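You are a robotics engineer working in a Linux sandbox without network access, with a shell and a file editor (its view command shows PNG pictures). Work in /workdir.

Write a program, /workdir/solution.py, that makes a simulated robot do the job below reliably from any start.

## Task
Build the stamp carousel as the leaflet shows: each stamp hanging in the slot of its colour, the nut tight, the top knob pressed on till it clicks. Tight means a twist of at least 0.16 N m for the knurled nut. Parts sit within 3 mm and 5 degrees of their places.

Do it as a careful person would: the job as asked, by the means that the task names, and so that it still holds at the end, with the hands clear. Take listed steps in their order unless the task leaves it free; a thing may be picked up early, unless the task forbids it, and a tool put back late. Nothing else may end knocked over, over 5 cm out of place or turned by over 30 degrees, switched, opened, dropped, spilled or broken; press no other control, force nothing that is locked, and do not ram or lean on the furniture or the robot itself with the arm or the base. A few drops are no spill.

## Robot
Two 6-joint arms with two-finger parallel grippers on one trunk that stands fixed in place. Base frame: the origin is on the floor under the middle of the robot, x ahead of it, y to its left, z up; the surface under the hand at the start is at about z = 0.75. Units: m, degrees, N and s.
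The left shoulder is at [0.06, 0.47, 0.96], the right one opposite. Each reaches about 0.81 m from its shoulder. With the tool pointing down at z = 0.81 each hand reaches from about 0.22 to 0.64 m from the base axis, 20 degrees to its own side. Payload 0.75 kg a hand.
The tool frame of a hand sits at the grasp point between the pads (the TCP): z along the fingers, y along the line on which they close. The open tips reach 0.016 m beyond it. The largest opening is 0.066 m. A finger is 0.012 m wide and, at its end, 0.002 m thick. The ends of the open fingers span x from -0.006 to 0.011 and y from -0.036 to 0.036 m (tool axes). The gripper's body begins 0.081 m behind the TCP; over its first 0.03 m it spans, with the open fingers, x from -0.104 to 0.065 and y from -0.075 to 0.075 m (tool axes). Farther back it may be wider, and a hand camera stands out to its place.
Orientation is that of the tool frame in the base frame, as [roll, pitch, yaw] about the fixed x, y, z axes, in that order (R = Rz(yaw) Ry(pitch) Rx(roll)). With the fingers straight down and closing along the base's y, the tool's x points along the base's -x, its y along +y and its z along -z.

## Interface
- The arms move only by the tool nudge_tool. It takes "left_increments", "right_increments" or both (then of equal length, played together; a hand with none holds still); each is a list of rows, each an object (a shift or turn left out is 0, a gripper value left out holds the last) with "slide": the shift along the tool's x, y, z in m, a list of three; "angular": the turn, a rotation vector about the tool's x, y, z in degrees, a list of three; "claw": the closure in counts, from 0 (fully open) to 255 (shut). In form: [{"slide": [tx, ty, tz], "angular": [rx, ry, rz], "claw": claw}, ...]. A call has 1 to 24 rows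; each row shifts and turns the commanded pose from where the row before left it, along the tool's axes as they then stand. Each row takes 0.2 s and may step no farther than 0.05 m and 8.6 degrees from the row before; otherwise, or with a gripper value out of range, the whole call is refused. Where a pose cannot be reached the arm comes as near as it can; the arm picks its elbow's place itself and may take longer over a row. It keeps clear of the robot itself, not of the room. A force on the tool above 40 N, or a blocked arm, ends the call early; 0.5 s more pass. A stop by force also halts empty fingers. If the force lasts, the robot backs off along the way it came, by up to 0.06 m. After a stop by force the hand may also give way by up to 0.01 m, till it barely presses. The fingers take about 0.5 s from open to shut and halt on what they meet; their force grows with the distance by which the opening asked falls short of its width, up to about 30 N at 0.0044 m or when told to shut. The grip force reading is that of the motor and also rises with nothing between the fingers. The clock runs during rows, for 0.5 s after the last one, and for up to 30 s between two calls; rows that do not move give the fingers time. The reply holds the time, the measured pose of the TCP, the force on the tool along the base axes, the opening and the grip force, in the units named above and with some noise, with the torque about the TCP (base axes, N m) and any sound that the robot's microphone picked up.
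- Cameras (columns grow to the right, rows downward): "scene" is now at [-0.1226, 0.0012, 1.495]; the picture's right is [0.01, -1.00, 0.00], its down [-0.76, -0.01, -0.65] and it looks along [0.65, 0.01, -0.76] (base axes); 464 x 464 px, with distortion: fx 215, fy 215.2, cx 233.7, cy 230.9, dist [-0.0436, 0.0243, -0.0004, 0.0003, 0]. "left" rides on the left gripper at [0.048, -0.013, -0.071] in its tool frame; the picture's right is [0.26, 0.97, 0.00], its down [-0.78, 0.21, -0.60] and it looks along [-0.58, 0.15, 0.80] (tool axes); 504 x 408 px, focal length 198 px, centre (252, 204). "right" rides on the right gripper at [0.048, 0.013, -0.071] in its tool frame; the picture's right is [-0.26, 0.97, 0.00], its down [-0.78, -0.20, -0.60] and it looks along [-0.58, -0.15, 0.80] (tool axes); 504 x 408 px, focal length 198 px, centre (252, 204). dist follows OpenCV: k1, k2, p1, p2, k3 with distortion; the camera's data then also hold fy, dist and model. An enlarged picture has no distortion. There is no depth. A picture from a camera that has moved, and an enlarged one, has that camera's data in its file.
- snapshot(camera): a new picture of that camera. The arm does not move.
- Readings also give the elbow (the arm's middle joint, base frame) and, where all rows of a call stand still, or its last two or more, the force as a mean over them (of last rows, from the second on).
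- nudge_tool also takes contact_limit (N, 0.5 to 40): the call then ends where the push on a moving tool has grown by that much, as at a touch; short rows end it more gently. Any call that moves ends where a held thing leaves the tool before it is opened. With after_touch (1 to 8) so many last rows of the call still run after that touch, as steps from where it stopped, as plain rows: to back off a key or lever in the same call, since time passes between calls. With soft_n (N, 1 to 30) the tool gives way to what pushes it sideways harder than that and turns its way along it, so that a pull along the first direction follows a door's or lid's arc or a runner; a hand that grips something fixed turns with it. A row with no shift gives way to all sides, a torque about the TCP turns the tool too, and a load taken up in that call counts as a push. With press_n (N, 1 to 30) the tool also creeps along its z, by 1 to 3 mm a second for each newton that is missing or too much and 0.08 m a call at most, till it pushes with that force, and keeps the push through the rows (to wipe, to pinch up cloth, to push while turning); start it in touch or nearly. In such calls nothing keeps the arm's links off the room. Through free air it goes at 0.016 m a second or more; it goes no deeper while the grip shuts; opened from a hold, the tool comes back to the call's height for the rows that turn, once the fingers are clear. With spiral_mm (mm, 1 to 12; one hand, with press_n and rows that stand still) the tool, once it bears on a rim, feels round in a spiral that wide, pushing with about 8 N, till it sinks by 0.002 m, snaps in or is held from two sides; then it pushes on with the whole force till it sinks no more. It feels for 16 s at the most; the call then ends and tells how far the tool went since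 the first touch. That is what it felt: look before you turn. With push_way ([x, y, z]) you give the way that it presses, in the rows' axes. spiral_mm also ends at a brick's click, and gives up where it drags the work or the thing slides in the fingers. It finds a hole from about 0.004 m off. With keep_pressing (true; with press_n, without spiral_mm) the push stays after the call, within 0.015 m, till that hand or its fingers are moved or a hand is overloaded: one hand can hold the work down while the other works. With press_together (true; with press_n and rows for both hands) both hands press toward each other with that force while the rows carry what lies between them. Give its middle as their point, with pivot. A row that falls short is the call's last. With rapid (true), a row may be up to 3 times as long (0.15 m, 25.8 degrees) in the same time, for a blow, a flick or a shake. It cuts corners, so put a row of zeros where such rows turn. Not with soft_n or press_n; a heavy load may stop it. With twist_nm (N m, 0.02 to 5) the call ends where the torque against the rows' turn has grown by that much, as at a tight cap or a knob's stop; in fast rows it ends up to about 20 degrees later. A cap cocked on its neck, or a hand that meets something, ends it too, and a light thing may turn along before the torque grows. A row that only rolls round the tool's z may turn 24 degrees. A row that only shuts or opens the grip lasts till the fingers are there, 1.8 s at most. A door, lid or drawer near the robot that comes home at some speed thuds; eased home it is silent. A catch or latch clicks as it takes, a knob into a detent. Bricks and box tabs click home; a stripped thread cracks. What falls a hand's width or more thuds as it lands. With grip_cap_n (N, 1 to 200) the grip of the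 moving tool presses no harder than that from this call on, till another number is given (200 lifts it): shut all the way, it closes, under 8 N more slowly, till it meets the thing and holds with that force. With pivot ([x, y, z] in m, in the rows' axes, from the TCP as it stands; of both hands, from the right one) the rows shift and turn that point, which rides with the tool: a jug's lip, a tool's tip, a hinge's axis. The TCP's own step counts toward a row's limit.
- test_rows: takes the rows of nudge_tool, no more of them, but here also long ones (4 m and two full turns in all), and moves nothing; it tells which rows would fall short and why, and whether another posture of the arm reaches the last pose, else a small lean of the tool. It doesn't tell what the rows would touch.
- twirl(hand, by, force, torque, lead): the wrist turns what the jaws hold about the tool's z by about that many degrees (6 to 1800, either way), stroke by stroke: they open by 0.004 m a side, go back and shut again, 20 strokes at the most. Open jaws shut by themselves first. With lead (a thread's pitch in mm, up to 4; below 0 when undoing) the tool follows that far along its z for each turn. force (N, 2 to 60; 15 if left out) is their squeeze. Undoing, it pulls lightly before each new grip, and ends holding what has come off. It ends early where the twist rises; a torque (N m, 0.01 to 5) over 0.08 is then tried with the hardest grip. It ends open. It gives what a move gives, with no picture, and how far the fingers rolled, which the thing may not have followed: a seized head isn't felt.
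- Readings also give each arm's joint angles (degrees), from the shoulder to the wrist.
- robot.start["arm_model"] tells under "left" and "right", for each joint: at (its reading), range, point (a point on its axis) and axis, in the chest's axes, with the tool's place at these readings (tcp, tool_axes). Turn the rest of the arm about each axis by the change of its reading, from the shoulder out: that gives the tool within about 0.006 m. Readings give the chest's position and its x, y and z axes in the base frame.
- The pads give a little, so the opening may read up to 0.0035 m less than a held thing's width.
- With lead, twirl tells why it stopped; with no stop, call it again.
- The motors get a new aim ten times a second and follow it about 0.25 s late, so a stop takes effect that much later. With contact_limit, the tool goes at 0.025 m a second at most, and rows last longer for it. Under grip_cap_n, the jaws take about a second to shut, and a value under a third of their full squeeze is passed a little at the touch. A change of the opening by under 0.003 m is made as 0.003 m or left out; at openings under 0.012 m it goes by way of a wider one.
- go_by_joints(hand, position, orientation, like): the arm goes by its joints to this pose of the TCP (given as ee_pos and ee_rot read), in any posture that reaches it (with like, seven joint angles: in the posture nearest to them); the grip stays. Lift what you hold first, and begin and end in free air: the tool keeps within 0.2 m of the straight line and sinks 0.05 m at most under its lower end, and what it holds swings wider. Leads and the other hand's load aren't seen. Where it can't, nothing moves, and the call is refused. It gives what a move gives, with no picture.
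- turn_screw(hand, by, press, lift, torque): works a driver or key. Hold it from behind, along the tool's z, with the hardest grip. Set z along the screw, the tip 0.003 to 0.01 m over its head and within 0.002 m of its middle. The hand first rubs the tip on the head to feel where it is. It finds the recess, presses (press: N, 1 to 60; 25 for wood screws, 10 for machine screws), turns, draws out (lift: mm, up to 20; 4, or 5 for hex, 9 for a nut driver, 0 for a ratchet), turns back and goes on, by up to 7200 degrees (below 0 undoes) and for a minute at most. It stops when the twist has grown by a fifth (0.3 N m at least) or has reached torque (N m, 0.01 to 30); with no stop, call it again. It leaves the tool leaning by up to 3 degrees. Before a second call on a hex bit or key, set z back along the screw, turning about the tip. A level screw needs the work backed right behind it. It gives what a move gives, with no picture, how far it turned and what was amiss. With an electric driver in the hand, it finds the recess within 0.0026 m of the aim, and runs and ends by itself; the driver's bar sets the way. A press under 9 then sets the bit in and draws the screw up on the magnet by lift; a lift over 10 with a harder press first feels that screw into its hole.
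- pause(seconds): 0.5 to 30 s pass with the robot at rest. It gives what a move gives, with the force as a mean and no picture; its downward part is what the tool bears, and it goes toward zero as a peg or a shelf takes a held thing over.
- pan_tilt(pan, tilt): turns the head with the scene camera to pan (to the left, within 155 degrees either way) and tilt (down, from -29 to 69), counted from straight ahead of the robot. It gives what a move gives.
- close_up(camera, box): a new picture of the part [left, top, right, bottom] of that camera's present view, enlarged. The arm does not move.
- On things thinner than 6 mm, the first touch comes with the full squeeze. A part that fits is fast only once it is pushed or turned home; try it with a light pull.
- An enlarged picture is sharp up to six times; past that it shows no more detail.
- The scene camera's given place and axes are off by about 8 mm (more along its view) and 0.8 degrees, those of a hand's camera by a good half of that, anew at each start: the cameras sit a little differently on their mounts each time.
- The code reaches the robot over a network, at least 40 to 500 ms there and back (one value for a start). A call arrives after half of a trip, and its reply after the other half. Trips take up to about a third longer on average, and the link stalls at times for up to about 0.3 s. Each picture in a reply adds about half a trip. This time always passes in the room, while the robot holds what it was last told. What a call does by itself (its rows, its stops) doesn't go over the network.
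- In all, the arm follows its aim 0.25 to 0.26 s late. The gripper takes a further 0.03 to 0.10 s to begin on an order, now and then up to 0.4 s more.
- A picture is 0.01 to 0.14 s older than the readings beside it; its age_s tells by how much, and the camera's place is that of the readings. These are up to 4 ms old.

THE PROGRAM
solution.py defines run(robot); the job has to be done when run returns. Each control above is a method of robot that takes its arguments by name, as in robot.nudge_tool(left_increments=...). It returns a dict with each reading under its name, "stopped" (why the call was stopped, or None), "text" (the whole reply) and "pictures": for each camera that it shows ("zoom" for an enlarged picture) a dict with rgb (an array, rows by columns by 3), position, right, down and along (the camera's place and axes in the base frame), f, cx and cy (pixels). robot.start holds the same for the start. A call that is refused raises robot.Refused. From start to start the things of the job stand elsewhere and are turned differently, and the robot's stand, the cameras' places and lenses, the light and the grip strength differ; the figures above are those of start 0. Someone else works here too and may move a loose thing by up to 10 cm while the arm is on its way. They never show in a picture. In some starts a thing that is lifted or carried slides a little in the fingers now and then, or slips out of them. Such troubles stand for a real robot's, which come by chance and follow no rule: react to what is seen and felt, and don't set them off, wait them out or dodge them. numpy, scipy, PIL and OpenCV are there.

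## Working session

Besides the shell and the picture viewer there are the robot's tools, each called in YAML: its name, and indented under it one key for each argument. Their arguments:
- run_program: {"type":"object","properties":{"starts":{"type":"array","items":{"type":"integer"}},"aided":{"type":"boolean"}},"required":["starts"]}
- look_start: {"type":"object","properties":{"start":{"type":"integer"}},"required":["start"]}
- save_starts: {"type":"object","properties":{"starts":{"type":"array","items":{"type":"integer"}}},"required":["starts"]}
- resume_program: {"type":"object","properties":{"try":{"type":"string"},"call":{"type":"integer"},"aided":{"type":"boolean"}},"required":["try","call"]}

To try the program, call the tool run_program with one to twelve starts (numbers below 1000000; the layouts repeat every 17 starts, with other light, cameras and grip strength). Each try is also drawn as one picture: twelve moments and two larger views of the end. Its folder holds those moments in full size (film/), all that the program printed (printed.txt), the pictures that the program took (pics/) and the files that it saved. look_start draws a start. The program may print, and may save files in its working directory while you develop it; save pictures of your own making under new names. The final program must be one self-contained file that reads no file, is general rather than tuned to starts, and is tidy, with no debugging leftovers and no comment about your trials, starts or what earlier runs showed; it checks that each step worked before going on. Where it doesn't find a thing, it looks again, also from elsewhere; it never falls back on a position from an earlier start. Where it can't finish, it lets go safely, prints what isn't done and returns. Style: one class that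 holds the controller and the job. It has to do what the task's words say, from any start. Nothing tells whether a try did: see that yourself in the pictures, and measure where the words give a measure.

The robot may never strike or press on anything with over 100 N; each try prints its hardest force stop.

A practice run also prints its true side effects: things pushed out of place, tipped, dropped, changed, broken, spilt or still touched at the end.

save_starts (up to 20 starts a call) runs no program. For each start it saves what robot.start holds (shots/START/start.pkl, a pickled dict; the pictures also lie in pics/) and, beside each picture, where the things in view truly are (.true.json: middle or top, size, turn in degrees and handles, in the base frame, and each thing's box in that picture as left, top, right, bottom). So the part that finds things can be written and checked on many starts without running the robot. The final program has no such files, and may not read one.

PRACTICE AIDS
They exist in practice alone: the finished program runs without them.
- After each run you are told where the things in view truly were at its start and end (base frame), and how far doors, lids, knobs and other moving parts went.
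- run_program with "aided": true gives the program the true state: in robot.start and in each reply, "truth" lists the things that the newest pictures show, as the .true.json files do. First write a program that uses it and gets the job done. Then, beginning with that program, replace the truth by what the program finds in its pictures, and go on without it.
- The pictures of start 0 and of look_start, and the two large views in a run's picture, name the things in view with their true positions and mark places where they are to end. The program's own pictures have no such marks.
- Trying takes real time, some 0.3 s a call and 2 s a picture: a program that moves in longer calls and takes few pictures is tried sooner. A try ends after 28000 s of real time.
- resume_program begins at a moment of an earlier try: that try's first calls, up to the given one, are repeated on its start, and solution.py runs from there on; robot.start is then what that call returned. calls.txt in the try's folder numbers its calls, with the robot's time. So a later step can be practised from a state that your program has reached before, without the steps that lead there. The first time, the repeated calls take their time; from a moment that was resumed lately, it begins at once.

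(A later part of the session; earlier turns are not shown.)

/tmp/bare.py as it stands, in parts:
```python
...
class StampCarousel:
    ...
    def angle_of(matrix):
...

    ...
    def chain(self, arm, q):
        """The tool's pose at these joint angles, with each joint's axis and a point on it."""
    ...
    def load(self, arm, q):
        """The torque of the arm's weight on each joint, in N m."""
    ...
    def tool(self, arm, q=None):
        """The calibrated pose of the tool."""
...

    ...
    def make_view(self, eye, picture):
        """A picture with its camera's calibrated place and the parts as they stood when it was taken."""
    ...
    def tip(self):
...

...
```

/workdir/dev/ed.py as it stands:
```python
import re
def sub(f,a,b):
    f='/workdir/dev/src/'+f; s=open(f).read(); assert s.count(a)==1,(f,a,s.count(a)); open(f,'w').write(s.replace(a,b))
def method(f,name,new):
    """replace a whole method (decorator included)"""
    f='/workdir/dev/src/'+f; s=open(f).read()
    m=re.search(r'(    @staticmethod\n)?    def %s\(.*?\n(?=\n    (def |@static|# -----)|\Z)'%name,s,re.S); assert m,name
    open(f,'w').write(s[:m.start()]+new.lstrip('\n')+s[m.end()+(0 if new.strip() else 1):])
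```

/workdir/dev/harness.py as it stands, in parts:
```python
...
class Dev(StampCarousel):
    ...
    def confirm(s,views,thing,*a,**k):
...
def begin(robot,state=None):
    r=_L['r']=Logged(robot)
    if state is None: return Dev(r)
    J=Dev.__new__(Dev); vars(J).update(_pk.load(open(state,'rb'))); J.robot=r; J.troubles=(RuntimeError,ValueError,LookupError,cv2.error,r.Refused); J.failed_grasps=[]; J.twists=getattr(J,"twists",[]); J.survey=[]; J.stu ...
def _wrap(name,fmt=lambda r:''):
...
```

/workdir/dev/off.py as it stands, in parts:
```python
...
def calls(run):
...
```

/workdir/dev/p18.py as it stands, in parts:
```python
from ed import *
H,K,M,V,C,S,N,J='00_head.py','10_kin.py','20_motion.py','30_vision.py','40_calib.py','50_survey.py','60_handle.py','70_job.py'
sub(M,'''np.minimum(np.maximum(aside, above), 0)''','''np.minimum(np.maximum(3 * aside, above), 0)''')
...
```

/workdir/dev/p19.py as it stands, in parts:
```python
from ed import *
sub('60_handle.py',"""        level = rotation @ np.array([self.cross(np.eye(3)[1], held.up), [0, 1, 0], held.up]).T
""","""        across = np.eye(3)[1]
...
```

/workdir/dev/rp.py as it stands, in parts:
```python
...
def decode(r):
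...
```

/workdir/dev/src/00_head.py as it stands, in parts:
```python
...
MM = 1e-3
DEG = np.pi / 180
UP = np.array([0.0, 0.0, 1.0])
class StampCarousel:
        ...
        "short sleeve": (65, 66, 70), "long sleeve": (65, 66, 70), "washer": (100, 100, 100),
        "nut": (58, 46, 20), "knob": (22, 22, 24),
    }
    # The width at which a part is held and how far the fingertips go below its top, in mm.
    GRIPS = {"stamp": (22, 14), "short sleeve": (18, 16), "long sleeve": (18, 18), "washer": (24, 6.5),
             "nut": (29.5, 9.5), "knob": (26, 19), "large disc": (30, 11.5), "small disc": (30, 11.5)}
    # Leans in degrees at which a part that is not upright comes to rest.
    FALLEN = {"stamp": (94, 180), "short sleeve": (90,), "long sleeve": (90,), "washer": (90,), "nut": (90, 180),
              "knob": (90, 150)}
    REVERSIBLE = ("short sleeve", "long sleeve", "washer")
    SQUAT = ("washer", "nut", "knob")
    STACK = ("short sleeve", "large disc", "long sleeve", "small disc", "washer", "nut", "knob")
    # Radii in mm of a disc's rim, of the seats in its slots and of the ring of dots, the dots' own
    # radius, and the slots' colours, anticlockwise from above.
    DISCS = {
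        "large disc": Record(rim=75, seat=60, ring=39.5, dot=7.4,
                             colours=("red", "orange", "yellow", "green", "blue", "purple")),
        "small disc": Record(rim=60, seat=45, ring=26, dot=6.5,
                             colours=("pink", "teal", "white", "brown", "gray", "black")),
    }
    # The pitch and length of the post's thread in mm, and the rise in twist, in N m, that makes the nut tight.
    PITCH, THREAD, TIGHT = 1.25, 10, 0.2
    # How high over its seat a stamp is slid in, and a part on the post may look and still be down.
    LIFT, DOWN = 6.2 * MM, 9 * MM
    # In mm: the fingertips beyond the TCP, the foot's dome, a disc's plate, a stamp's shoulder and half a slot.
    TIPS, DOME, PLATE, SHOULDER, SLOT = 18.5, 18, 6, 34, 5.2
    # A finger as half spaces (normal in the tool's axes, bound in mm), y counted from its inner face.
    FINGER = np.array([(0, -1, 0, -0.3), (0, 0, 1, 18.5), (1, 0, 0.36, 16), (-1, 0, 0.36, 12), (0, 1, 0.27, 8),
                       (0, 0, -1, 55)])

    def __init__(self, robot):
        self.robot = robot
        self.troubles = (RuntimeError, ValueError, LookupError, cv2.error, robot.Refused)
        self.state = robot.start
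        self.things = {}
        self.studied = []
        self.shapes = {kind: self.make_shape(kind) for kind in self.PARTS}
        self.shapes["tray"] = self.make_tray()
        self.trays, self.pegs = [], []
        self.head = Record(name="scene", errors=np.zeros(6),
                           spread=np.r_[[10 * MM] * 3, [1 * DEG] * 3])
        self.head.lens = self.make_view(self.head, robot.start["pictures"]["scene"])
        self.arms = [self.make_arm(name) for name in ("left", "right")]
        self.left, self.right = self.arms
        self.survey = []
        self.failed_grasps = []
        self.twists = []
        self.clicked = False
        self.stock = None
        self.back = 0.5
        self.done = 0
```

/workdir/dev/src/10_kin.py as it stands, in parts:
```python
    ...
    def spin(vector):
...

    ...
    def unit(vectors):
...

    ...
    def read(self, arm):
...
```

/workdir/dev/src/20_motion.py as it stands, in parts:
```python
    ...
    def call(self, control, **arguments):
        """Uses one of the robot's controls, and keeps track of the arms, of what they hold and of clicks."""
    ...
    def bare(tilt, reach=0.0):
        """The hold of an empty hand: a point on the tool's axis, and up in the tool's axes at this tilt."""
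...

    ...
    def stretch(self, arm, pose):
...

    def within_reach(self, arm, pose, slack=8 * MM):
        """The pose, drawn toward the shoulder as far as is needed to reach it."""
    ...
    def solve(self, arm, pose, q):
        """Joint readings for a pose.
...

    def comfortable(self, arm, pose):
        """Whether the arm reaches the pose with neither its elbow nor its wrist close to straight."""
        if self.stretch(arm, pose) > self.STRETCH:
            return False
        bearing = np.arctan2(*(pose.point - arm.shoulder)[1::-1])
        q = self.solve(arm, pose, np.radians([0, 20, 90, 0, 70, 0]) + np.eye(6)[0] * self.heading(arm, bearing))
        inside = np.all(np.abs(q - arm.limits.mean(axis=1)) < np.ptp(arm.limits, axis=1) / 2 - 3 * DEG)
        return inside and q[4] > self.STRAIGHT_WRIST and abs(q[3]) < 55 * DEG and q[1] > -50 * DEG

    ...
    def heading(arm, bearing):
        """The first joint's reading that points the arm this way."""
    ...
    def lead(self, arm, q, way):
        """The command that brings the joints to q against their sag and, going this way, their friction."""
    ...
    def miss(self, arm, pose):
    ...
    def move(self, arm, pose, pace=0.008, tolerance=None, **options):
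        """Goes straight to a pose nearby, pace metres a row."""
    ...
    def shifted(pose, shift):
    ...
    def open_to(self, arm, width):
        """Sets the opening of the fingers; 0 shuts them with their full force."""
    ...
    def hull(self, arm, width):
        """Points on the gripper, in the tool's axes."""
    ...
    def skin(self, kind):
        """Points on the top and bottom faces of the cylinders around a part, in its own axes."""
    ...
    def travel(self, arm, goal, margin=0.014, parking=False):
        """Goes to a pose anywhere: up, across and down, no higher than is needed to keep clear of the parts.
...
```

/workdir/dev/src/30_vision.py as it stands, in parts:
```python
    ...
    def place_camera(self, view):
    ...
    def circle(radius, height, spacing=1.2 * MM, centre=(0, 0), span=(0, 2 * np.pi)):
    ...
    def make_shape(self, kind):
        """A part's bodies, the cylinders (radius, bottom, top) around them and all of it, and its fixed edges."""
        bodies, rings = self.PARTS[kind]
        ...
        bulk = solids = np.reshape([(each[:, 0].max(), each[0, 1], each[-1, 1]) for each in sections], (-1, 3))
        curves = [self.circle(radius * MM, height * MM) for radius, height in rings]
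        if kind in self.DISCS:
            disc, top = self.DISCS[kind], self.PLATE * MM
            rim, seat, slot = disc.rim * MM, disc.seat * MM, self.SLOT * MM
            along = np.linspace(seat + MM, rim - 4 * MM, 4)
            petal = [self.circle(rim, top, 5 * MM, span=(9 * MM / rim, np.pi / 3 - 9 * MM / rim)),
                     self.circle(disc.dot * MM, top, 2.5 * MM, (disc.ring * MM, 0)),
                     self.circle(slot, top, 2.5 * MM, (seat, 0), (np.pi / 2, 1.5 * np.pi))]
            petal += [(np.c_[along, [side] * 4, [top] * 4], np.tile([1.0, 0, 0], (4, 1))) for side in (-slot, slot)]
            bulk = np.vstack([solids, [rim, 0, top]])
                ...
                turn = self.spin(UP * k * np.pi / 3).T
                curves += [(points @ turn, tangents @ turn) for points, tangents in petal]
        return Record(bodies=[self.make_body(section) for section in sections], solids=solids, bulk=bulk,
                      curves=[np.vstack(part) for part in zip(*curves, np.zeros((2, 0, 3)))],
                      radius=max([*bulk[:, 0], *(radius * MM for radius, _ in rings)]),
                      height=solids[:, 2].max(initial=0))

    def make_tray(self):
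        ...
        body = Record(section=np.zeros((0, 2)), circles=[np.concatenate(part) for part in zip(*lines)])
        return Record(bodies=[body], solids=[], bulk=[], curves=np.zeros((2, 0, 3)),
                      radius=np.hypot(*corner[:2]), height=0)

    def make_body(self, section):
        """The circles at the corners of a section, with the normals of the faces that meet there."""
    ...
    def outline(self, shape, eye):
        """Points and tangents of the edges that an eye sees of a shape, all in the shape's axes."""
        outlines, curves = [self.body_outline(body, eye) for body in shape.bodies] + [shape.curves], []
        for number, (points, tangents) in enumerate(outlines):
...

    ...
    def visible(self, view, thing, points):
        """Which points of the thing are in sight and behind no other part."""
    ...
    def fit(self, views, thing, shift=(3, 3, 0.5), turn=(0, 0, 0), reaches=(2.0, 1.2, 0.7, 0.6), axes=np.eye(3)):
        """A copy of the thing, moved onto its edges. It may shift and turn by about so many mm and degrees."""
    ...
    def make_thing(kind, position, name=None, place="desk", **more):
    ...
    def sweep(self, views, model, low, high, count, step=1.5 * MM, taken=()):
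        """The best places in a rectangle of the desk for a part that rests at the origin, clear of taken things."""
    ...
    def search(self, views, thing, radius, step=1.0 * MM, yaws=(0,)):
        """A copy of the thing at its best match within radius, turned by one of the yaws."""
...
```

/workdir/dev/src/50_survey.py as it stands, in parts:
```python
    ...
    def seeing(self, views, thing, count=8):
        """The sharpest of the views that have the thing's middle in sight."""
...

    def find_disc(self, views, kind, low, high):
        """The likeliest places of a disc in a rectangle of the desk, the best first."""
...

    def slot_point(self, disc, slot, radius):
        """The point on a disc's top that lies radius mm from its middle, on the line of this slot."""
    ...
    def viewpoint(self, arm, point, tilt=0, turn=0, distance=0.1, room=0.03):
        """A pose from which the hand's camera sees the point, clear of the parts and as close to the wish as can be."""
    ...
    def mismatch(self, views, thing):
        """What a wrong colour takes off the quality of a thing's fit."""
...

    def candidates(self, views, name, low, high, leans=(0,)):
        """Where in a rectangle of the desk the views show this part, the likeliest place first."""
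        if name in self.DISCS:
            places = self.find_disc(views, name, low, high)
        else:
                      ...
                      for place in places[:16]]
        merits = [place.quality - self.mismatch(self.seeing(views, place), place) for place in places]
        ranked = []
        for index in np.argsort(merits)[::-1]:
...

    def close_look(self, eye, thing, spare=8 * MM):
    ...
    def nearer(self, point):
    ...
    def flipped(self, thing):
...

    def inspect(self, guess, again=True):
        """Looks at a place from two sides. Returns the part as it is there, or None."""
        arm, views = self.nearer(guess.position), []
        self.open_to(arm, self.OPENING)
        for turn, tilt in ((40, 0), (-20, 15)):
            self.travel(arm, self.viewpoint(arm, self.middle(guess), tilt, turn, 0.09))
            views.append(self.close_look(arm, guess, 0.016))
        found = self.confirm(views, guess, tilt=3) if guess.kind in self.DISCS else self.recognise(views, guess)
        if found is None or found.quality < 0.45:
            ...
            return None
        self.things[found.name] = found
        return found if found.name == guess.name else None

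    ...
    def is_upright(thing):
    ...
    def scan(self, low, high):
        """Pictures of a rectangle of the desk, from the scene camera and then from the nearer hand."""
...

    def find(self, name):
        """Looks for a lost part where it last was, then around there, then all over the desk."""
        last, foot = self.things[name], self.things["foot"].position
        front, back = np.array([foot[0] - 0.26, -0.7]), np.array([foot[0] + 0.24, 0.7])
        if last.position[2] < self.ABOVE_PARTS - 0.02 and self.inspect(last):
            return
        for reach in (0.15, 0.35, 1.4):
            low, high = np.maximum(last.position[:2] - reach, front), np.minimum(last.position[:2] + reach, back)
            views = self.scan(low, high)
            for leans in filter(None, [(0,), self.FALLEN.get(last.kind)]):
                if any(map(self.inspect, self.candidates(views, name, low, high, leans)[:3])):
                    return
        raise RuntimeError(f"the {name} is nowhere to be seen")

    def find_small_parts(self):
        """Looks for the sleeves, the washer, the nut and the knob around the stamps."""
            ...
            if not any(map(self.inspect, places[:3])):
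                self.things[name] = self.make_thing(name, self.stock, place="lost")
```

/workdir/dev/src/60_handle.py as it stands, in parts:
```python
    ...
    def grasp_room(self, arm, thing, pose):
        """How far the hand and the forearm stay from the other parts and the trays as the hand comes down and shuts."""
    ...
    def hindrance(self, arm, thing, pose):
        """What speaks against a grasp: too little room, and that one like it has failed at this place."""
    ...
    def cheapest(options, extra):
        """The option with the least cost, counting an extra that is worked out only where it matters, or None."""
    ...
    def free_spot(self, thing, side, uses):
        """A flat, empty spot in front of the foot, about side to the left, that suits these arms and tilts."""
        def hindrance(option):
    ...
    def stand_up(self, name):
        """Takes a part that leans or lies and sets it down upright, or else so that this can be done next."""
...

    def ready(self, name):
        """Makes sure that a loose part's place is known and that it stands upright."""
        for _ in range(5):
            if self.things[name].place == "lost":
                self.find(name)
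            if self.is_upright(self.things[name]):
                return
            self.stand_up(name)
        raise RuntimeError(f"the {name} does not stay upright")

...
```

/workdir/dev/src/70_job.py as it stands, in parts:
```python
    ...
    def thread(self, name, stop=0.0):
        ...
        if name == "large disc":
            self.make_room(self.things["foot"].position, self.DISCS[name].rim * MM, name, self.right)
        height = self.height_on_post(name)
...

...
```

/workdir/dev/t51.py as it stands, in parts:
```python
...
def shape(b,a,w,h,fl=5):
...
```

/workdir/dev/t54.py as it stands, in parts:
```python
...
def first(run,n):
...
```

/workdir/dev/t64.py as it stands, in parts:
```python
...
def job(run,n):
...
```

View /workdir/pics/a.png

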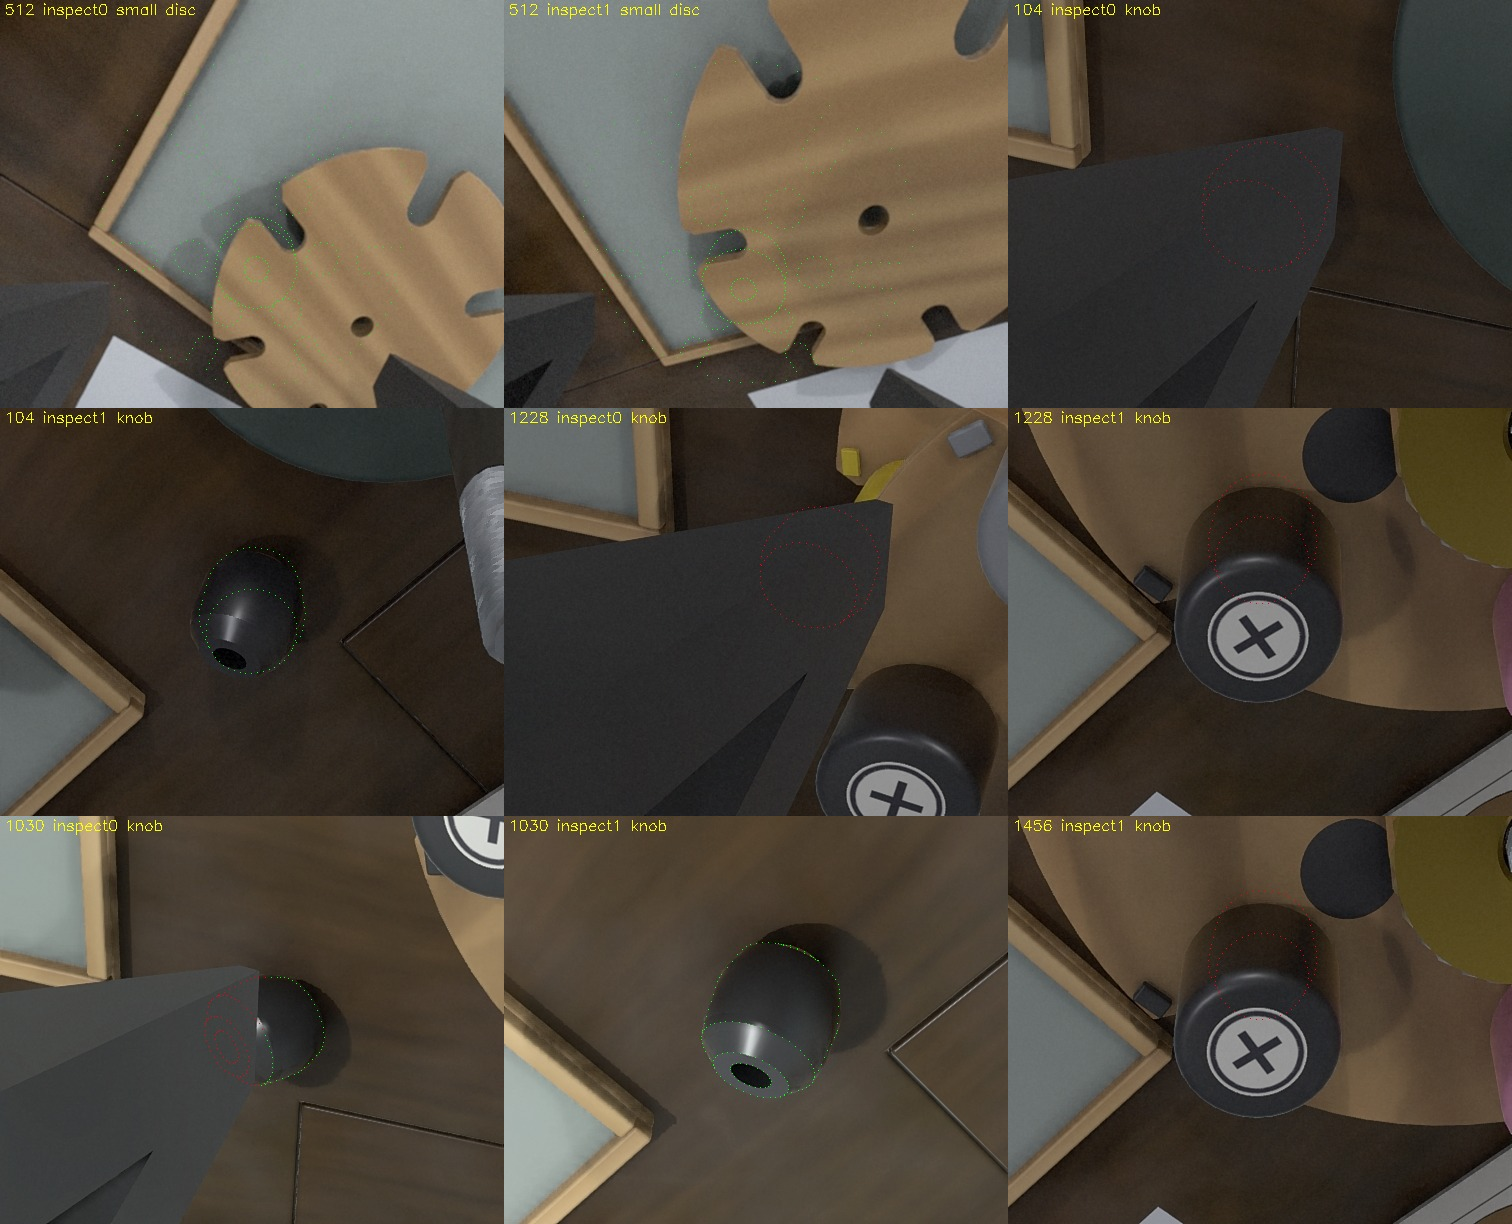

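```bash
cd /workdir; cp -r dev/src dev/src_bak5; cd dev; cat > p20.py <<'E'
from ed import *
# ---- viewpoints that see the thing
sub('10_kin.py' if 'def comfortable' in open('src/10_kin.py').read() else '20_motion.py','''    def comfortable(self, arm, pose):
''','''    def posture(self, arm, pose):
        """The joint readings for a pose, with the elbow up."""
        bearing = np.arctan2(*(pose.point - arm.shoulder)[1::-1])
        return self.solve(arm, pose, np.radians([0, 20, 90, 0, 70, 0]) + np.eye(6)[0] * self.heading(arm, bearing))

    def comfortable(self, arm, pose):
''')
sub('20_motion.py','''        bearing = np.arctan2(*(pose.point - arm.shoulder)[1::-1])
        q = self.solve(arm, pose, np.radians([0, 20, 90, 0, 70, 0]) + np.eye(6)[0] * self.heading(arm, bearing))
        inside''','''        q = self.posture(arm, pose)
        inside''')
sub('50_survey.py','''    def inspect(self, guess, again=True):
        """Looks at a place from two sides. Returns the part as it is there, or None."""
        arm, views = self.nearer(guess.position), []
        self.open_to(arm, self.OPENING)
        for turn, tilt in ((40, 0), (-20, 15)):
            self.travel(arm, self.viewpoint(arm, self.middle(guess), tilt, turn, 0.09))
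            views.append(self.close_look(arm, guess, 0.016))
''','''    def look_at(self, thing, tilt, turn, earlier):
        """A picture of a thing from about this tilt and turn, with little in the way and unlike the earlier ones."""
        def drawback(option):
            option.pose = self.viewpoint(option.arm, middle, option.tilt, option.turn, 0.09)
            view = Record(**{**vars(option.arm.lens), "q": self.posture(option.arm, option.pose),
                             "width": self.OPENING, "things": self.things.values()})
            self.place_camera(view)
            ray = view.position - middle
            alike = sum(self.unit(ray) @ self.unit(other.position - middle) > np.cos(10 * DEG) for other in earlier)
            return (12 * max(0.9 - self.visible(view, thing, points).mean(), 0) + 3 * alike
                    + 20 * max(np.linalg.norm(ray) - 0.22, 0) + 9 * (not self.comfortable(option.arm, option.pose)))

        middle, points = self.middle(thing), thing.position + self.skin(thing.kind) @ thing.rotation.T
        best = self.cheapest([Record(arm=arm, tilt=tilt + more, turn=turn + aside,
                                     cost=more / 30 + abs(aside) / 50 + 1.5 * (arm is not self.nearer(middle)))
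                              for arm, more, aside in product(self.arms, (0, 15, 30), range(-60, 61, 20))], drawback)
        self.open_to(best.arm, self.OPENING)
        self.travel(best.arm, best.pose)
        return self.close_look(best.arm, thing, 0.016)

    def inspect(self, guess, again=True):
        """Looks at a place from two sides. Returns the part as it is there, or None."""
        views = [self.look_at(guess, 0, 40, [])]
        views.append(self.look_at(guess, 15, -20, views))
        self.inspected.append(guess)
''')
sub('00_head.py','''        self.failed_grasps = []
''','''        self.inspected = []
        self.failed_grasps = []
''')
sub('50_survey.py','''        merits = [place.quality - self.mismatch(self.seeing(views, place), place) for place in places]
''','''        merits = [place.quality - self.mismatch(self.seeing(views, place), place) - 0.1 * self.visits(place)
                  for place in places]
''')
sub('50_survey.py','''    def candidates(self''','''    def visits(self, thing):
        """How often this part has been looked for in vain at this place."""
        return sum(other.name == thing.name and np.linalg.norm(self.middle(other) - self.middle(thing)) < 0.015
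                   for other in self.inspected)

    def candidates(self''')
sub('50_survey.py','''        self.things[found.name] = found
''','''        self.things[found.name], self.inspected = found, []
''')
method('50_survey.py','find','''
    def find(self, name):
        """Looks for a lost part where it last was, then around there, then all over the desk. Returns if it is found."""
        last, foot = self.things[name], self.things["foot"].position
        front, back = np.array([foot[0] - 0.26, -0.7]), np.array([foot[0] + 0.24, 0.7])
        if last.position[2] < self.ABOVE_PARTS - 0.02 and self.inspect(last):
            return True
        for reach in (0.15, 0.35, 1.4):
            low, high = np.maximum(last.position[:2] - reach, front), np.minimum(last.position[:2] + reach, back)
            views = self.scan(low, high)
            for leans in ((0,), self.FALLEN[last.kind]):
                if any(map(self.inspect, self.candidates(views, name, low, high, leans)[:3])):
                    return True
        return False
''')
sub('60_handle.py','''            if self.things[name].place == "lost":
                self.find(name)
            if self.is_upright(self.things[name]):
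                return
            self.stand_up(name)
''','''            if self.things[name].place == "lost" and not self.find(name):
                raise RuntimeError(f"the {name} is nowhere to be seen")
            if self.is_upright(self.things[name]):
                return
            if name in self.DISCS and self.things[name].rotation[2, 2] < 0:
                self.turn_over(name)
            else:
                self.stand_up(name)
''')
sub('50_survey.py','''                self.things[name] = self.make_thing(name, self.stock, place="lost")
''','''                self.things[name] = self.make_thing(name, self.stock, place="lost")
        for name in list(self.things):
            if self.things[name].place == "lost":
                self.find(name)
''')
sub('70_job.py','self.DISCS[name].rim * MM, name, self.right)','(self.DISCS[name].rim + 12) * MM, name, self.right)')
# ---- discs upside down
sub('00_head.py','''"knob": (90, 150)}''','''"knob": (90, 150), "large disc": (180,), "small disc": (180,)}''')
sub('30_vision.py','''        curves = [self.circle(radius * MM, height * MM) for radius, height in rings]
''','''        curves = [self.circle(radius * MM, height * MM) for radius, height in rings]
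        through = list(curves)
''')
sub('30_vision.py','''            petal = [self.circle(rim, top, 5 * MM, span=(9 * MM / rim, np.pi / 3 - 9 * MM / rim)),
                     self.circle(disc.dot * MM, top, 2.5 * MM, (disc.ring * MM, 0)),
''','''            petal = [self.circle(disc.dot * MM, top, 2.5 * MM, (disc.ring * MM, 0)),
                     self.circle(rim, top, 5 * MM, span=(9 * MM / rim, np.pi / 3 - 9 * MM / rim)),
''')
sub('30_vision.py','''                curves += [(points @ turn, tangents @ turn) for points, tangents in petal]
        return Record(bodies=[self.make_body(section) for section in sections], solids=solids, bulk=bulk,
''','''                curves += [(points @ turn, tangents @ turn) for points, tangents in petal]
                through += curves[1 - len(petal):]
        return Record(bodies=[self.make_body(section) for section in sections], solids=solids, bulk=bulk,
                      underside=[np.vstack(part) * [1, 1, 0] for part in zip(*through)] if "disc" in kind else None,
''')
sub('30_vision.py','''solids=[], bulk=[], curves=''','''solids=[], bulk=[], underside=None, curves=''')
sub('30_vision.py','''        outlines, curves = [self.body_outline''','''        if shape.underside and eye[2] < 0:
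            return shape.underside
        outlines, curves = [self.body_outline''')
method('50_survey.py','find_disc','''
    def find_disc(self, views, kind, low, high, overturned=False):
        """The likeliest places of a disc in a rectangle of the desk, the best first."""
        discs, model = [], self.make_thing(kind + " rim", UP * self.TRAY, kind)
        for place in self.sweep(views, self.flipped(model) if overturned else model, low, high, 10, 2.5 * MM):
            near, place.kind = self.seeing(views, place), kind
            if near:
                disc = self.search(near, place, 4 * MM, yaws=np.arange(0, 60, 2) * DEG)
                discs.append(self.fit(near, disc, (3, 3, 2), (0, 0, 3)))
        return sorted(discs, key=lambda disc: -disc.quality)
''')
sub('50_survey.py','places = self.find_disc(views, name, low, high)','places = self.find_disc(views, name, low, high, any(leans))')
sub('60_handle.py','''    def ready(self, name):''','''    def rim_pose(self, arm, point, side, turn=0.0):
        """The pose in which the open hand, rolled to this side, has a disc's rim at the point on its lower finger."""
        across = (self.GRIPS["small disc"][0] * MM + self.PLAY) / 2 - MM
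        hold = Record(point=np.array([0, -side * across, self.TIPS * MM - self.BITE]),
                      up=np.array([0, side * np.cos(self.SLANT), -np.sin(self.SLANT)]))
        return self.pose(arm, point, hold, turn - 90 * side)

    def turn_over(self, name):
        """Takes a disc that lies on its hub by the faces of its rim, rolls it over and lets it slide off the finger."""
        disc, options = self.things[name], []
        rim, opening = self.DISCS[name].rim * MM, self.GRIPS[name][0] * MM + self.PLAY
        for arm, petal, side in product(self.arms, np.arange(0.5, 6), (1, -1)):
            edge = self.slot_point(disc, petal, rim / MM)
            turn = np.angle(complex(*(disc.position - edge)[:2]) / complex(*(edge - arm.shoulder)[:2]), deg=True)
            pose = self.rim_pose(arm, edge, side)
            if abs(turn) < 50 and self.FOLDED < self.stretch(arm, pose) < self.STRETCH:
                options.append(Record(arm=arm, side=side, pose=pose, cost=(turn / 25) ** 2))
        best = self.cheapest(options, lambda option: self.hindrance(option.arm, disc, option.pose))
        if best is None:
            raise RuntimeError(f"the {name} lies out of reach")
        arm, side, pose = best.arm, best.side, best.pose
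        spot = self.free_spot(disc, 0.7 * arm.shoulder[1], [(arm, 80)])
        back = -0.025 * self.unit(pose.rotation[:, 2] * [1, 1, 0])
        self.failed_grasps.append(pose)
        self.open_to(arm, opening)
        self.travel(arm, self.shifted(pose, back + UP * 0.03))
        self.move(arm, self.shifted(pose, back * 0.8), pace=5 * MM, tolerance=(2, 1))
        self.move(arm, pose, pace=4 * MM)
        self.open_to(arm, 0)
        disc.place, slope = "lost", 2 * rim * np.sin(self.SLANT)
        self.move(arm, self.shifted(pose, UP * (slope + 0.01)), pace=5 * MM)
        if arm.width < 2 * MM:
            raise RuntimeError(f"the fingers do not get hold of the {name}")
        self.failed_grasps.pop()
        arm.held = Record(thing=disc, point=pose.local * [0, 0, 1] + UP * rim, up=np.array([0, -side, 0]),
                          rotation=self.spin([side * np.pi / 2, 0, 0]))
        back = self.unit((arm.shoulder - spot) * [1, 1, 0])
        pose = self.rim_pose(arm, spot + back * rim + UP * 0.013, -side)
        self.travel(arm, self.shifted(pose, UP * (slope - 0.025) - back * 0.02))
        arm.held, disc.position, disc.rotation = None, spot, np.eye(3)
        self.open_to(arm, opening)
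        for shift in (0, back * 0.03, back * 0.035 + UP * 0.04):
            self.move(arm, self.shifted(pose, shift), pace=5 * MM)

    def ready(self, name):''')
sub('00_head.py','''    # In mm: the fingertips''','''    # How far below the level the fingers point, and how far they reach over the rim, to turn a disc over.
    SLANT, BITE = 37 * DEG, 13 * MM
    # In mm: the fingertips''')
E
python3 p20.py; cd ..; python3 dev/lint.py; cat > dev/t67.py <<'E'
from t64 import *
J=job('runs/040_start157',481); J.inspected=[]
print(np.degrees(J.left.limits).T)
for arm in J.arms:
  for x in (.35,.42,.5,.58):
    for side in (1,-1):
        p=J.rim_pose(arm,np.array([x,np.sign(arm.shoulder[1])*.33,.768]),side); q=J.posture(arm,p)
        H=J.hull(arm,.044); W=p.point+(H-p.local)@p.rotation.T
        print(arm.name,x,side,'z',p.rotation[:,2]*100,'stretch %.3f'%J.stretch(arm,p),np.degrees(q),'low tip %.1f housing %.1f'%(W[:,2].min()/MM,W[H[:,2]<-.07,2].min()/MM))
E
python3 dev/t67.py
```

```text
unused __init__
undefined set()
never via self ['CAP', 'HUB', '__init__', 'work']
1342 121 """Looks for a lost part where it last was, then around there, then all over the desk. Returns if it is found."""
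no docstring ['__init__']
[[-175. -104.    2. -175. -105. -175.]
 [ 175.   70.  178.  175.  126.  175.]]
left 0.35 1 z [ 71.9 -34.7 -60.2] stretch 0.178 [  48.5   25.5  148.1 -119.5   50.7   81.6] low tip 757.8 housing 776.9
left 0.35 -1 z [ 71.9 -34.7 -60.2] stretch 0.178 [  2.6  25.5 148.1 120.3  50.7 -85.3] low tip 757.8 housing 776.9
left 0.42 1 z [ 74.4 -28.9 -60.2] stretch 0.240 [  38.7   28.4  135.9 -117.5   45.3   71. ] low tip 757.8 housing 776.9
left 0.42 -1 z [ 74.4 -28.9 -60.2] stretch 0.240 [  3.4  28.3 135.9 118.4  45.3 -74.7] low tip 757.8 housing 776.9
left 0.5 1 z [ 76.1 -24.2 -60.2] stretch 0.314 [  31.    33.6  120.6 -112.6   39.3   58.2] low tip 757.8 housing 776.9
left 0.5 -1 z [ 76.1 -24.2 -60.2] stretch 0.314 [  3.9  33.6 120.5 113.5  39.3 -62. ] low tip 757.8 housing 776.9
left 0.58 1 z [ 77.1 -20.7 -60.2] stretch 0.390 [  25.3   40.5  103.5 -105.3   33.1   43.3] low tip 757.8 housing 776.9
left 0.58 -1 z [ 77.1 -20.7 -60.2] stretch 0.390 [  4.5  40.5 103.5 106.1  33.1 -47. ] low tip 757.8 housing 776.9
right 0.35 1 z [ 71.9  34.7 -60.2] stretch 0.178 [  2.3  25.  148.8 121.5  50.2 -81.1] low tip 757.8 housing 776.9
right 0.35 -1 z [ 71.9  34.7 -60.2] stretch 0.178 [  48.1   25.   148.8 -118.3   50.2   85.8] low tip 757.8 housing 776.9
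right 0.42 1 z [ 74.4  29.  -60.2] stretch 0.240 [  3.1  27.8 136.6 119.6  44.8 -70.5] low tip 757.8 housing 776.9
right 0.42 -1 z [ 74.4  29.  -60.2] stretch 0.240 [  38.3   27.8  136.6 -116.3   44.8   75.2] low tip 757.8 housing 776.9
right 0.5 1 z [ 76.1  24.2 -60.2] stretch 0.315 [  3.5  33.1 121.1 114.7  38.8 -57.8] low tip 757.8 housing 776.9
right 0.5 -1 z [ 76.1  24.2 -60.2] stretch 0.315 [  30.6   33.1  121.1 -111.4   38.8   62.4] low tip 757.8 housing 776.9
right 0.58 1 z [ 77.1  20.8 -60.2] stretch 0.390 [  4.1  40.  104.  107.3  32.6 -42.8] low tip 757.8 housing 776.9
right 0.58 -1 z [ 77.1  20.8 -60.2] stretch 0.390 [  24.9   40.   104.  -104.1   32.6   47.5] low tip 757.8 housing 776.9
```

```bash
cd /workdir/dev; cat > p21.py <<'E'
from ed import *
sub('50_survey.py','''then all over the desk. Returns if it is found."""''','''then all over the desk, until it is found."""''')
method('20_motion.py','anchor','''
    def anchor(self, arm, goal=None):
        """Gives the arm a known commanded pose where it stands, or takes it by its joints to these angles."""
        goal = arm.q if goal is None else goal
        for q in (self.lead(arm, goal, 0), goal, arm.q):
            position, rotation = self.chain(arm, q)[:2]
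            position, angles = position.round(4), Rotation.from_matrix(rotation).as_euler("xyz", degrees=True).round(1)
            arm.command = position, Rotation.from_euler("xyz", angles, degrees=True).as_matrix()
            try:
                self.call("go_by_joints", hand=arm.name, position=position.tolist(), orientation=angles.tolist(),
                          like=np.degrees(np.insert(q, 2, 0)).tolist())
                return
            except self.robot.Refused:
                continue
''')
method('60_handle.py','rim_pose','''
    def rim_pose(self, arm, point, side):
        """The pose in which the open hand, rolled to this side, has a disc's rim at the point over its lower finger."""
        across = (self.GRIPS["small disc"][0] * MM + self.PLAY) / 2 - 2.5 * MM
        hold = Record(point=np.array([0, -side * across, self.TIPS * MM - self.BITE]),
                      up=np.array([0, side * np.cos(self.SLANT), -np.sin(self.SLANT)]))
        return self.within_reach(arm, self.pose(arm, point, hold, -90 * side))

    def swoop(self, arm, point, side, heights):
        """Takes the rolled hand to these heights over a point, by the joints since the wrist passes through straight."""
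        for height in heights:
            pose = self.rim_pose(arm, np.r_[point[:2], height], side)
            self.anchor(arm, self.solve(arm, pose, np.r_[arm.q[:3], np.radians([0, -15, 90 * side])]))
            if np.linalg.norm(self.miss(arm, pose)) > 0.04:
                raise RuntimeError(f"the {arm.name} arm cannot roll its hand")

    def rim_grasps(self, disc):
        """Ways to take an overturned disc by a petal that faces an arm."""
        for arm, petal, side in product(self.arms, np.arange(0.5, 6), (1, -1)):
            edge = self.slot_point(disc, petal, self.DISCS[disc.kind].rim)
            turn = np.angle(complex(*(disc.position - edge)[:2]) / complex(*(edge - arm.shoulder)[:2]), deg=True)
            pose = self.rim_pose(arm, edge, side)
            if abs(turn) < 50 and self.stretch(arm, pose) < self.STRETCH:
                folded = max(self.FOLDED - self.stretch(arm, pose), 0) / 0.01
                yield Record(arm=arm, side=side, pose=pose, cost=(turn / 25) ** 2 + folded)
''')
method('60_handle.py','turn_over','''
    def turn_over(self, name):
        """Takes a disc that lies on its hub by the faces of its rim, rolls it over and lets it slide off the finger."""
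        disc, opening, top = self.things[name], self.GRIPS[name][0] * MM + self.PLAY, self.tip()[2] + 0.12
        best = self.cheapest(self.rim_grasps(disc), lambda option: self.hindrance(option.arm, disc, option.pose))
        if best is None:
            raise RuntimeError(f"the {name} lies out of reach")
        arm, side, edge, along = best.arm, best.side, best.pose.point, best.pose.rotation[:, 2]
        slope, ahead = 2 * self.DISCS[name].rim * MM * np.sin(self.SLANT), self.unit(along * [1, 1, 0])
        heights = np.linspace(top, edge[2] + slope + 0.01, 3)
        self.failed_grasps.append(best.pose)
        self.open_to(arm, opening)
        self.travel(arm, self.within_reach(arm, self.pose(arm, np.r_[edge[:2], top], self.bare(20))))
        usual, disc.place = arm.q, "lost"
        try:
            self.swoop(arm, edge, side, heights)
            self.move(arm, self.rim_pose(arm, edge - 0.025 * along + UP * 0.015, side))
            edge = edge + (self.confirm([self.close_look(arm, disc)], disc) or disc).position - disc.position
            self.move(arm, self.rim_pose(arm, edge - 0.02 * along, side), pace=4 * MM, tolerance=(2, 1))
            self.move(arm, self.rim_pose(arm, edge, side), pace=4 * MM)
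            self.open_to(arm, 0)
            self.move(arm, self.rim_pose(arm, edge + UP * slope, side), pace=5 * MM)
            self.swoop(arm, edge, side, heights[1::-1])
            if arm.width < 2 * MM:
                raise RuntimeError(f"the fingers do not get hold of the {name}")
            side, disc.rotation = -side, np.eye(3)
            disc.position = disc.position - UP * self.shapes[name].height
            self.swoop(arm, edge, side, heights)
            self.move(arm, self.rim_pose(arm, edge + UP * (slope - 0.03), side), pace=5 * MM)
            self.open_to(arm, opening)
            for back in (0.02, 0.055):
                self.move(arm, self.rim_pose(arm, edge - ahead * back + UP * 2 * MM, side), pace=5 * MM)
        finally:
            self.swoop(arm, edge - ahead * 0.055, side, heights[::-1])
            self.anchor(arm, usual)
''')
sub('00_head.py','37 * DEG, 13 * MM','37 * DEG, 12 * MM')
E
python3 p21.py; sed -i 's/J.twists=getattr/J.inspected=[]; J.twists=getattr/; s/for _n in(.find.,/for _n in("turn_over","swoop","find",/' harness.py; cd ..; python3 dev/lint.py; cat > dev/t67.py <<'E'
from t64 import *
J=job('runs/040_start157',481); J.inspected=[]
for arm in J.arms:
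  for x in (.35,.5,.62):
    for side in (1,-1):
      for z in (.768,.85,1.05):
        pt=np.array([x,np.sign(arm.shoulder[1])*.33,z]); q0=J.posture(arm,J.within_reach(arm,J.pose(arm,np.r_[pt[:2],1.05],J.bare(20))))
        p=J.rim_pose(arm,pt,side); q=J.solve(arm,p,np.r_[q0[:3],np.radians([0,-15,90*side])]); P,R=J.tool(arm,q)
        if arm is J.left or z<.8: print(arm.name,x,side,z,'stretch %.3f'%J.stretch(arm,p),np.degrees(q),(P+R@p.local-p.point)/MM,np.degrees(J.angle_of(R@p.rotation.T)))
d=J.flipped(J.make_thing('small disc',[.547,.337,.755]))
for o in J.rim_grasps(d): print(o.arm.name,o.side,o.pose.point/MM,o.cost,J.grasp_room(o.arm,d,o.pose)/MM)
E
python3 dev/t67.py
cat > dev/t68.py <<'E'
from t64 import *
import rp
def views_of(J,run,a,b):
    f=open(run+'/calls.pkl','rb'); pickle.load(f); V=[]
    for n in range(1,b+1):
        name,k,r=pickle.load(f)
        if n<a or 'refused' in r: continue
        J.state=r=decode(r)
        for arm in J.arms: J.read(arm)
        if name=='close_up': V.append(J.make_view({e.name:e for e in (*J.arms,J.head)}[k['camera']],r['pictures']['zoom']))
    return V
if __name__=='__main__':
    run='runs/040_start157'; J=job(run,481); J.inspected=[]; J.things['small disc'].place='lost'
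    for a,b,lo,hi in ((485,497,(.348,-.018),(.648,.282)),(513,552,(.235,-.218),(.735,.482))):
        V=views_of(J,run,a,b); t=time.process_time()
        for c in J.candidates(V,'small disc',np.array(lo),np.array(hi),(180,))[:3]: print(len(V),c.position/MM,c.quality,time.process_time()-t)
    c=J.candidates(V,'small disc',np.array(lo),np.array(hi),(180,))[0]
    W=views_of(J,run,509,512); f=J.confirm(W,c,tilt=3); print(f.position/MM,f.rotation[:,2]*100,f.quality)
E
python3 dev/t68.py
```

```text
unused __init__
undefined set()
never via self ['CAP', 'HUB', '__init__', 'work']
1653 121 """Takes the rolled hand to these heights over a point, by the joints since the wrist passes through straight."""
no docstring ['__init__']
left 0.35 1 0.768 stretch 0.177 [ 12.3  20.5 114.2 175.  -50.    2.3] [59.1 98.2 38.7] [ 52.8  32.4 -71.9]
left 0.35 1 0.85 stretch 0.171 [ 43.9  -2.3 138.4 -53.5  35.3  -7. ] [-11.1 -14.1  14.4] [11.1 17.5 26.2]
left 0.35 1 1.05 stretch 0.285 [  5.6 -25.4 124.4  44.4  54.9 175. ] [16.1  6.9  7.9] [ 18.9  -9.7 -45.2]
left 0.35 -1 0.768 stretch 0.177 [  13.1   17.6  119.1  175.   -42.1 -172. ] [56.6 91.3 37.7] [ 53.3  28.1 -65.1]
left 0.35 -1 0.85 stretch 0.171 [ 32.7 -10.3 133.5 -16.3  41.8 -40.5] [11.4  5.4 64. ] [  91.7  -18.  -120.5]
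left 0.35 -1 1.05 stretch 0.285 [ 14.  -33.7 131.1  31.3  38.2  54.1] [0.3 3.7 9.6] [-3.6  3.5 -7.8]
left 0.5 1 0.768 stretch 0.313 [  6.7  37.7  82.5 175.  -58.7  25.3] [ 40.  116.8  39.3] [ 43.2  40.6 -49.1]
left 0.5 1 0.85 stretch 0.310 [  6.3  26.7  85.4 175.  -61.3  37.7] [ 32.3 119.   35. ] [ 39.2  38.2 -35. ]
left 0.5 1 1.05 stretch 0.385 [ 26.3  37.5  35.1 -30.2 124.8   6.1] [-1.9  1.2 18.4] [ -6.9  26.1 104.9]
left 0.5 -1 0.768 stretch 0.313 [   7.7   32.8   92.7  175.   -43.9 -145.9] [ 37.5 104.2  35.1] [ 41.7  32.7 -39.7]
left 0.5 -1 0.85 stretch 0.310 [   9.1   17.1  105.5  175.   -31.5 -119.5] [23.5 84.8 25.1] [ 28.5  22.  -15.4]
left 0.5 -1 1.05 stretch 0.385 [  30.5   38.6   38.   -41.4  124.4 -163. ] [ 0.9 -1.3 13.6] [ -8.    8.8 112.6]
left 0.62 1 0.768 stretch 0.427 [ 11.7  35.  101.5 -62.    7.9 120.9] [ 0.9 34.3 40.9] [-106.3   20.7  106.1]
left 0.62 1 0.85 stretch 0.425 [  16.2   70.    24.   175.  -105.    10. ] [-44.4  27.6 -51.9] [ 43.8  55.6 -79.2]
left 0.62 1 1.05 stretch 0.482 [  26.4   60.    24.   157.6 -105.   -18.6] [ -22.5  -23.9 -139.6] [  75.6   43.6 -103.4]
left 0.62 -1 0.768 stretch 0.427 [ 12.3  34.8 101.5 -61.1   9.6 -59.4] [-1.  34.2 41.3] [-105.8   19.5  107. ]
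left 0.62 -1 0.85 stretch 0.425 [  10.4   52.8   40.6  175.   -82.  -139. ] [ 9.1 68.2 23.2] [ 37.6  41.5 -37.8]
left 0.62 -1 1.05 stretch 0.482 [  17.9   56.5   24.   175.  -105.  -149.8] [ -32.7    4.3 -124.2] [ 42.8  47.5 -55.9]
right 0.35 1 0.768 stretch 0.177 [ 25.2  24.8 157.1   1.6 -54.4  92.4] [-0. -0. -0.] [-0. -0. -0.]
right 0.35 -1 0.768 stretch 0.177 [ 25.2  24.7 157.1   1.7 -54.3 -87.7] [-0. -0. -0.] [0. 0. 0.]
right 0.5 1 0.768 stretch 0.313 [ 17.1  30.4 128.7   1.6 -31.8  92.4] [-0. -0. -0.] [-0. -0. -0.]
right 0.5 -1 0.768 stretch 0.313 [ 17.1  30.4 128.7   1.7 -31.8 -87.7] [-0. -0. -0.] [0. 0. 0.]
right 0.62 1 0.768 stretch 0.427 [ 13.5  41.3 101.2   1.6 -15.1  92.4] [-0. -0. -0.] [-0. -0. -0.]
right 0.62 -1 0.768 stretch 0.427 [ 13.5  41.3 101.2   1.7 -15.1 -87.7] [-0. -0. -0.] [0. 0. 0.]
left 1 [495.  367.  768.6] 0.4458157505191677 12.93454371817948
left -1 [495.  367.  768.6] 0.4458157505191677 12.93454371817948Traceback (most recent call last):
  File "/workdir/dev/t68.py", line 15, in <module>
    V=views_of(J,run,a,b); t=time.process_time()
  File "/workdir/dev/t68.py", line 9, in views_of
    for arm in J.arms: J.read(arm)
                       ~~~~~~^^^^^
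  File "/workdir/dev/core.py", line 217, in read
    coarse = np.radians(self.state[arm.name + "_joint angles"])[arm.joints]
                        ~~~~~~~~~~^^^^^^^^^^^^^^^^^^^^^^^^^^^^
KeyError: 'left_joint angles'
```

```bash
cd /workdir/dev; cat > p22.py <<'E'
from ed import *
sub('60_handle.py','''        """Takes the rolled hand to these heights over a point, by the joints since the wrist passes through straight."""
        for height in heights:
            pose = self.rim_pose(arm, np.r_[point[:2], height], side)
            self.anchor(arm, self.solve(arm, pose, np.r_[arm.q[:3], np.radians([0, -15, 90 * side])]))
''','''        """Takes the rolled hand to these heights over a point, by the joints, which can pass a straight wrist."""
        wrist = np.radians([0, -15, 90 * side * np.sign(arm.axes[5] @ arm.tool[:, 2])])
        for height in heights:
            pose = self.rim_pose(arm, np.r_[point[:2], height], side)
            self.anchor(arm, self.solve(arm, pose, np.r_[arm.q[:3], wrist]))
''')
sub('60_handle.py','''        for arm, petal, side in product(self.arms, np.arange(0.5, 6), (1, -1)):
            edge = self.slot_point(disc, petal, self.DISCS[disc.kind].rim)
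''','''        for arm, slot, share, side in product(self.arms, range(6), (0.35, 0.65), (1, -1)):
            edge = self.slot_point(disc, slot + share, self.DISCS[disc.kind].rim)
''')
E
python3 p22.py; cd ..; sed -i 's/90\*side\]/90*side*np.sign(arm.axes[5]@arm.tool[:,2])]/' dev/t67.py; python3 dev/t67.py
sed -i 's/J.state=r=decode(r)/r=decode(r)\n        if "left_joint angles" in r: J.state=r/' dev/t68.py; python3 dev/t68.py
```

```text
left 0.35 1 0.768 stretch 0.177 [ 25.6  25.3 156.3   0.5 -53.9 -91.9] [-0.  0. -0.] [ 0.  0. -0.]
left 0.35 1 0.85 stretch 0.171 [ 25.6  -2.3 157.5   0.5 -27.4 -92. ] [ 0. -0.  0.] [-0. -0. -0.]
left 0.35 1 1.05 stretch 0.285 [ 25.6 -35.1 134.4   0.4  28.8 -91.8] [ 0. -0.  0.] [-0. -0. -0.]
left 0.35 -1 0.768 stretch 0.177 [ 25.5  25.3 156.3   0.4 -53.9  88.1] [-0.  0. -0.] [0. 0. 0.]
left 0.35 -1 0.85 stretch 0.171 [ 25.5  -2.3 157.5   0.4 -27.3  88.2] [ 0. -0.  0.] [ 0. -0.  0.]
left 0.35 -1 1.05 stretch 0.285 [ 25.5 -35.1 134.4   0.5  28.8  88.1] [ 0. -0.  0.] [-0. -0.  0.]
left 0.5 1 0.768 stretch 0.313 [ 17.4  31.  128.2   0.5 -31.3 -91.9] [-0.  0. -0.] [ 0.  0. -0.]
left 0.5 1 0.85 stretch 0.310 [ 17.4  15.6 128.9   0.5 -16.6 -92. ] [-0.  0. -0.] [ 0.  0. -0.]
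left 0.5 1 1.05 stretch 0.385 [ 17.4  -7.2 111.7   0.4  23.5 -91.8] [ 0. -0.  0.] [-0. -0. -0.]
left 0.5 -1 0.768 stretch 0.313 [ 17.4  31.  128.2   0.4 -31.3  88.2] [-0.  0. -0.] [0. 0. 0.]
left 0.5 -1 0.85 stretch 0.310 [ 17.4  15.5 128.9   0.4 -16.6  88.2] [-0.  0. -0.] [0. 0. 0.]
left 0.5 -1 1.05 stretch 0.385 [ 17.4  -7.2 111.7   0.5  23.5  88.1] [ 0. -0.  0.] [-0. -0.  0.]
left 0.62 1 0.768 stretch 0.427 [ 13.8  41.8 100.7   0.5 -14.7 -92. ] [ 0. -0.  0.] [-0.  0. -0.]
left 0.62 1 0.85 stretch 0.425 [ 13.8  30.4 101.4   0.5  -3.9 -91.9] [-0.  0. -0.] [-0.  0. -0.]
left 0.62 1 1.05 stretch 0.482 [ 13.8  14.1  85.    0.4  28.9 -91.8] [ 0. -0.  0.] [-0. -0. -0.]
left 0.62 -1 0.768 stretch 0.427 [ 13.8  41.8 100.7   0.4 -14.6  88.2] [ 0. -0.  0.] [ 0. -0.  0.]
left 0.62 -1 0.85 stretch 0.425 [ 13.8  30.4 101.3   0.4  -3.9  88.2] [ 0. -0.  0.] [ 0. -0.  0.]
left 0.62 -1 1.05 stretch 0.482 [13.8 14.1 85.   0.5 28.9 88.1] [ 0. -0.  0.] [ 0. -0.  0.]
right 0.35 1 0.768 stretch 0.177 [ 25.2  24.8 157.1   1.6 -54.4  92.4] [-0. -0. -0.] [-0. -0. -0.]
right 0.35 -1 0.768 stretch 0.177 [ 25.2  24.7 157.1   1.7 -54.3 -87.7] [-0. -0. -0.] [0. 0. 0.]
right 0.5 1 0.768 stretch 0.313 [ 17.1  30.4 128.7   1.6 -31.8  92.4] [-0. -0. -0.] [-0. -0. -0.]
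right 0.5 -1 0.768 stretch 0.313 [ 17.1  30.4 128.7   1.7 -31.8 -87.7] [-0. -0. -0.] [0. 0. 0.]
right 0.62 1 0.768 stretch 0.427 [ 13.5  41.3 101.2   1.6 -15.1  92.4] [-0. -0. -0.] [-0. -0. -0.]
right 0.62 -1 0.768 stretch 0.427 [ 13.5  41.3 101.2   1.7 -15.1 -87.7] [-0. -0. -0.] [0. 0. 0.]
left 1 [491.  315.5 768.6] 2.6517199211070124 12.93454371817948
left -1 [491.  315.5 768.6] 2.6517199211070124 12.93454371817948
left 1 [491.  358.5 768.6] 0.06776188896266415 12.93454371817948
left -1 [491.  358.5 768.6] 0.06776188896266415 12.93454371817948
left 1 [500.4 374.8 768.6] 1.1499394588637657 13.604068361022074
left -1 [500.4 374.8 768.6] 1.1499394588637657 13.493597951384233
8 [476.6 112.6 774.7] 0.370698599982514 4.347014903
8 [535.8 293.1 775. ] 0.2120057474493747 4.351251784
8 [486.  131.3 774.6] 0.19104287768160547 4.3513282339999995
24 [547.7 336.2 774.5] 0.908710192743389 6.584336319
24 [486.  131.  774.6] 0.3008911765070372 6.5845670290000005
24 [697.9  83.8 774.8] 0.19010768057350283 6.584632838999999
[547.4 336.1 775.1] [   0.3    0.1 -100. ] 0.9549434473437648
```

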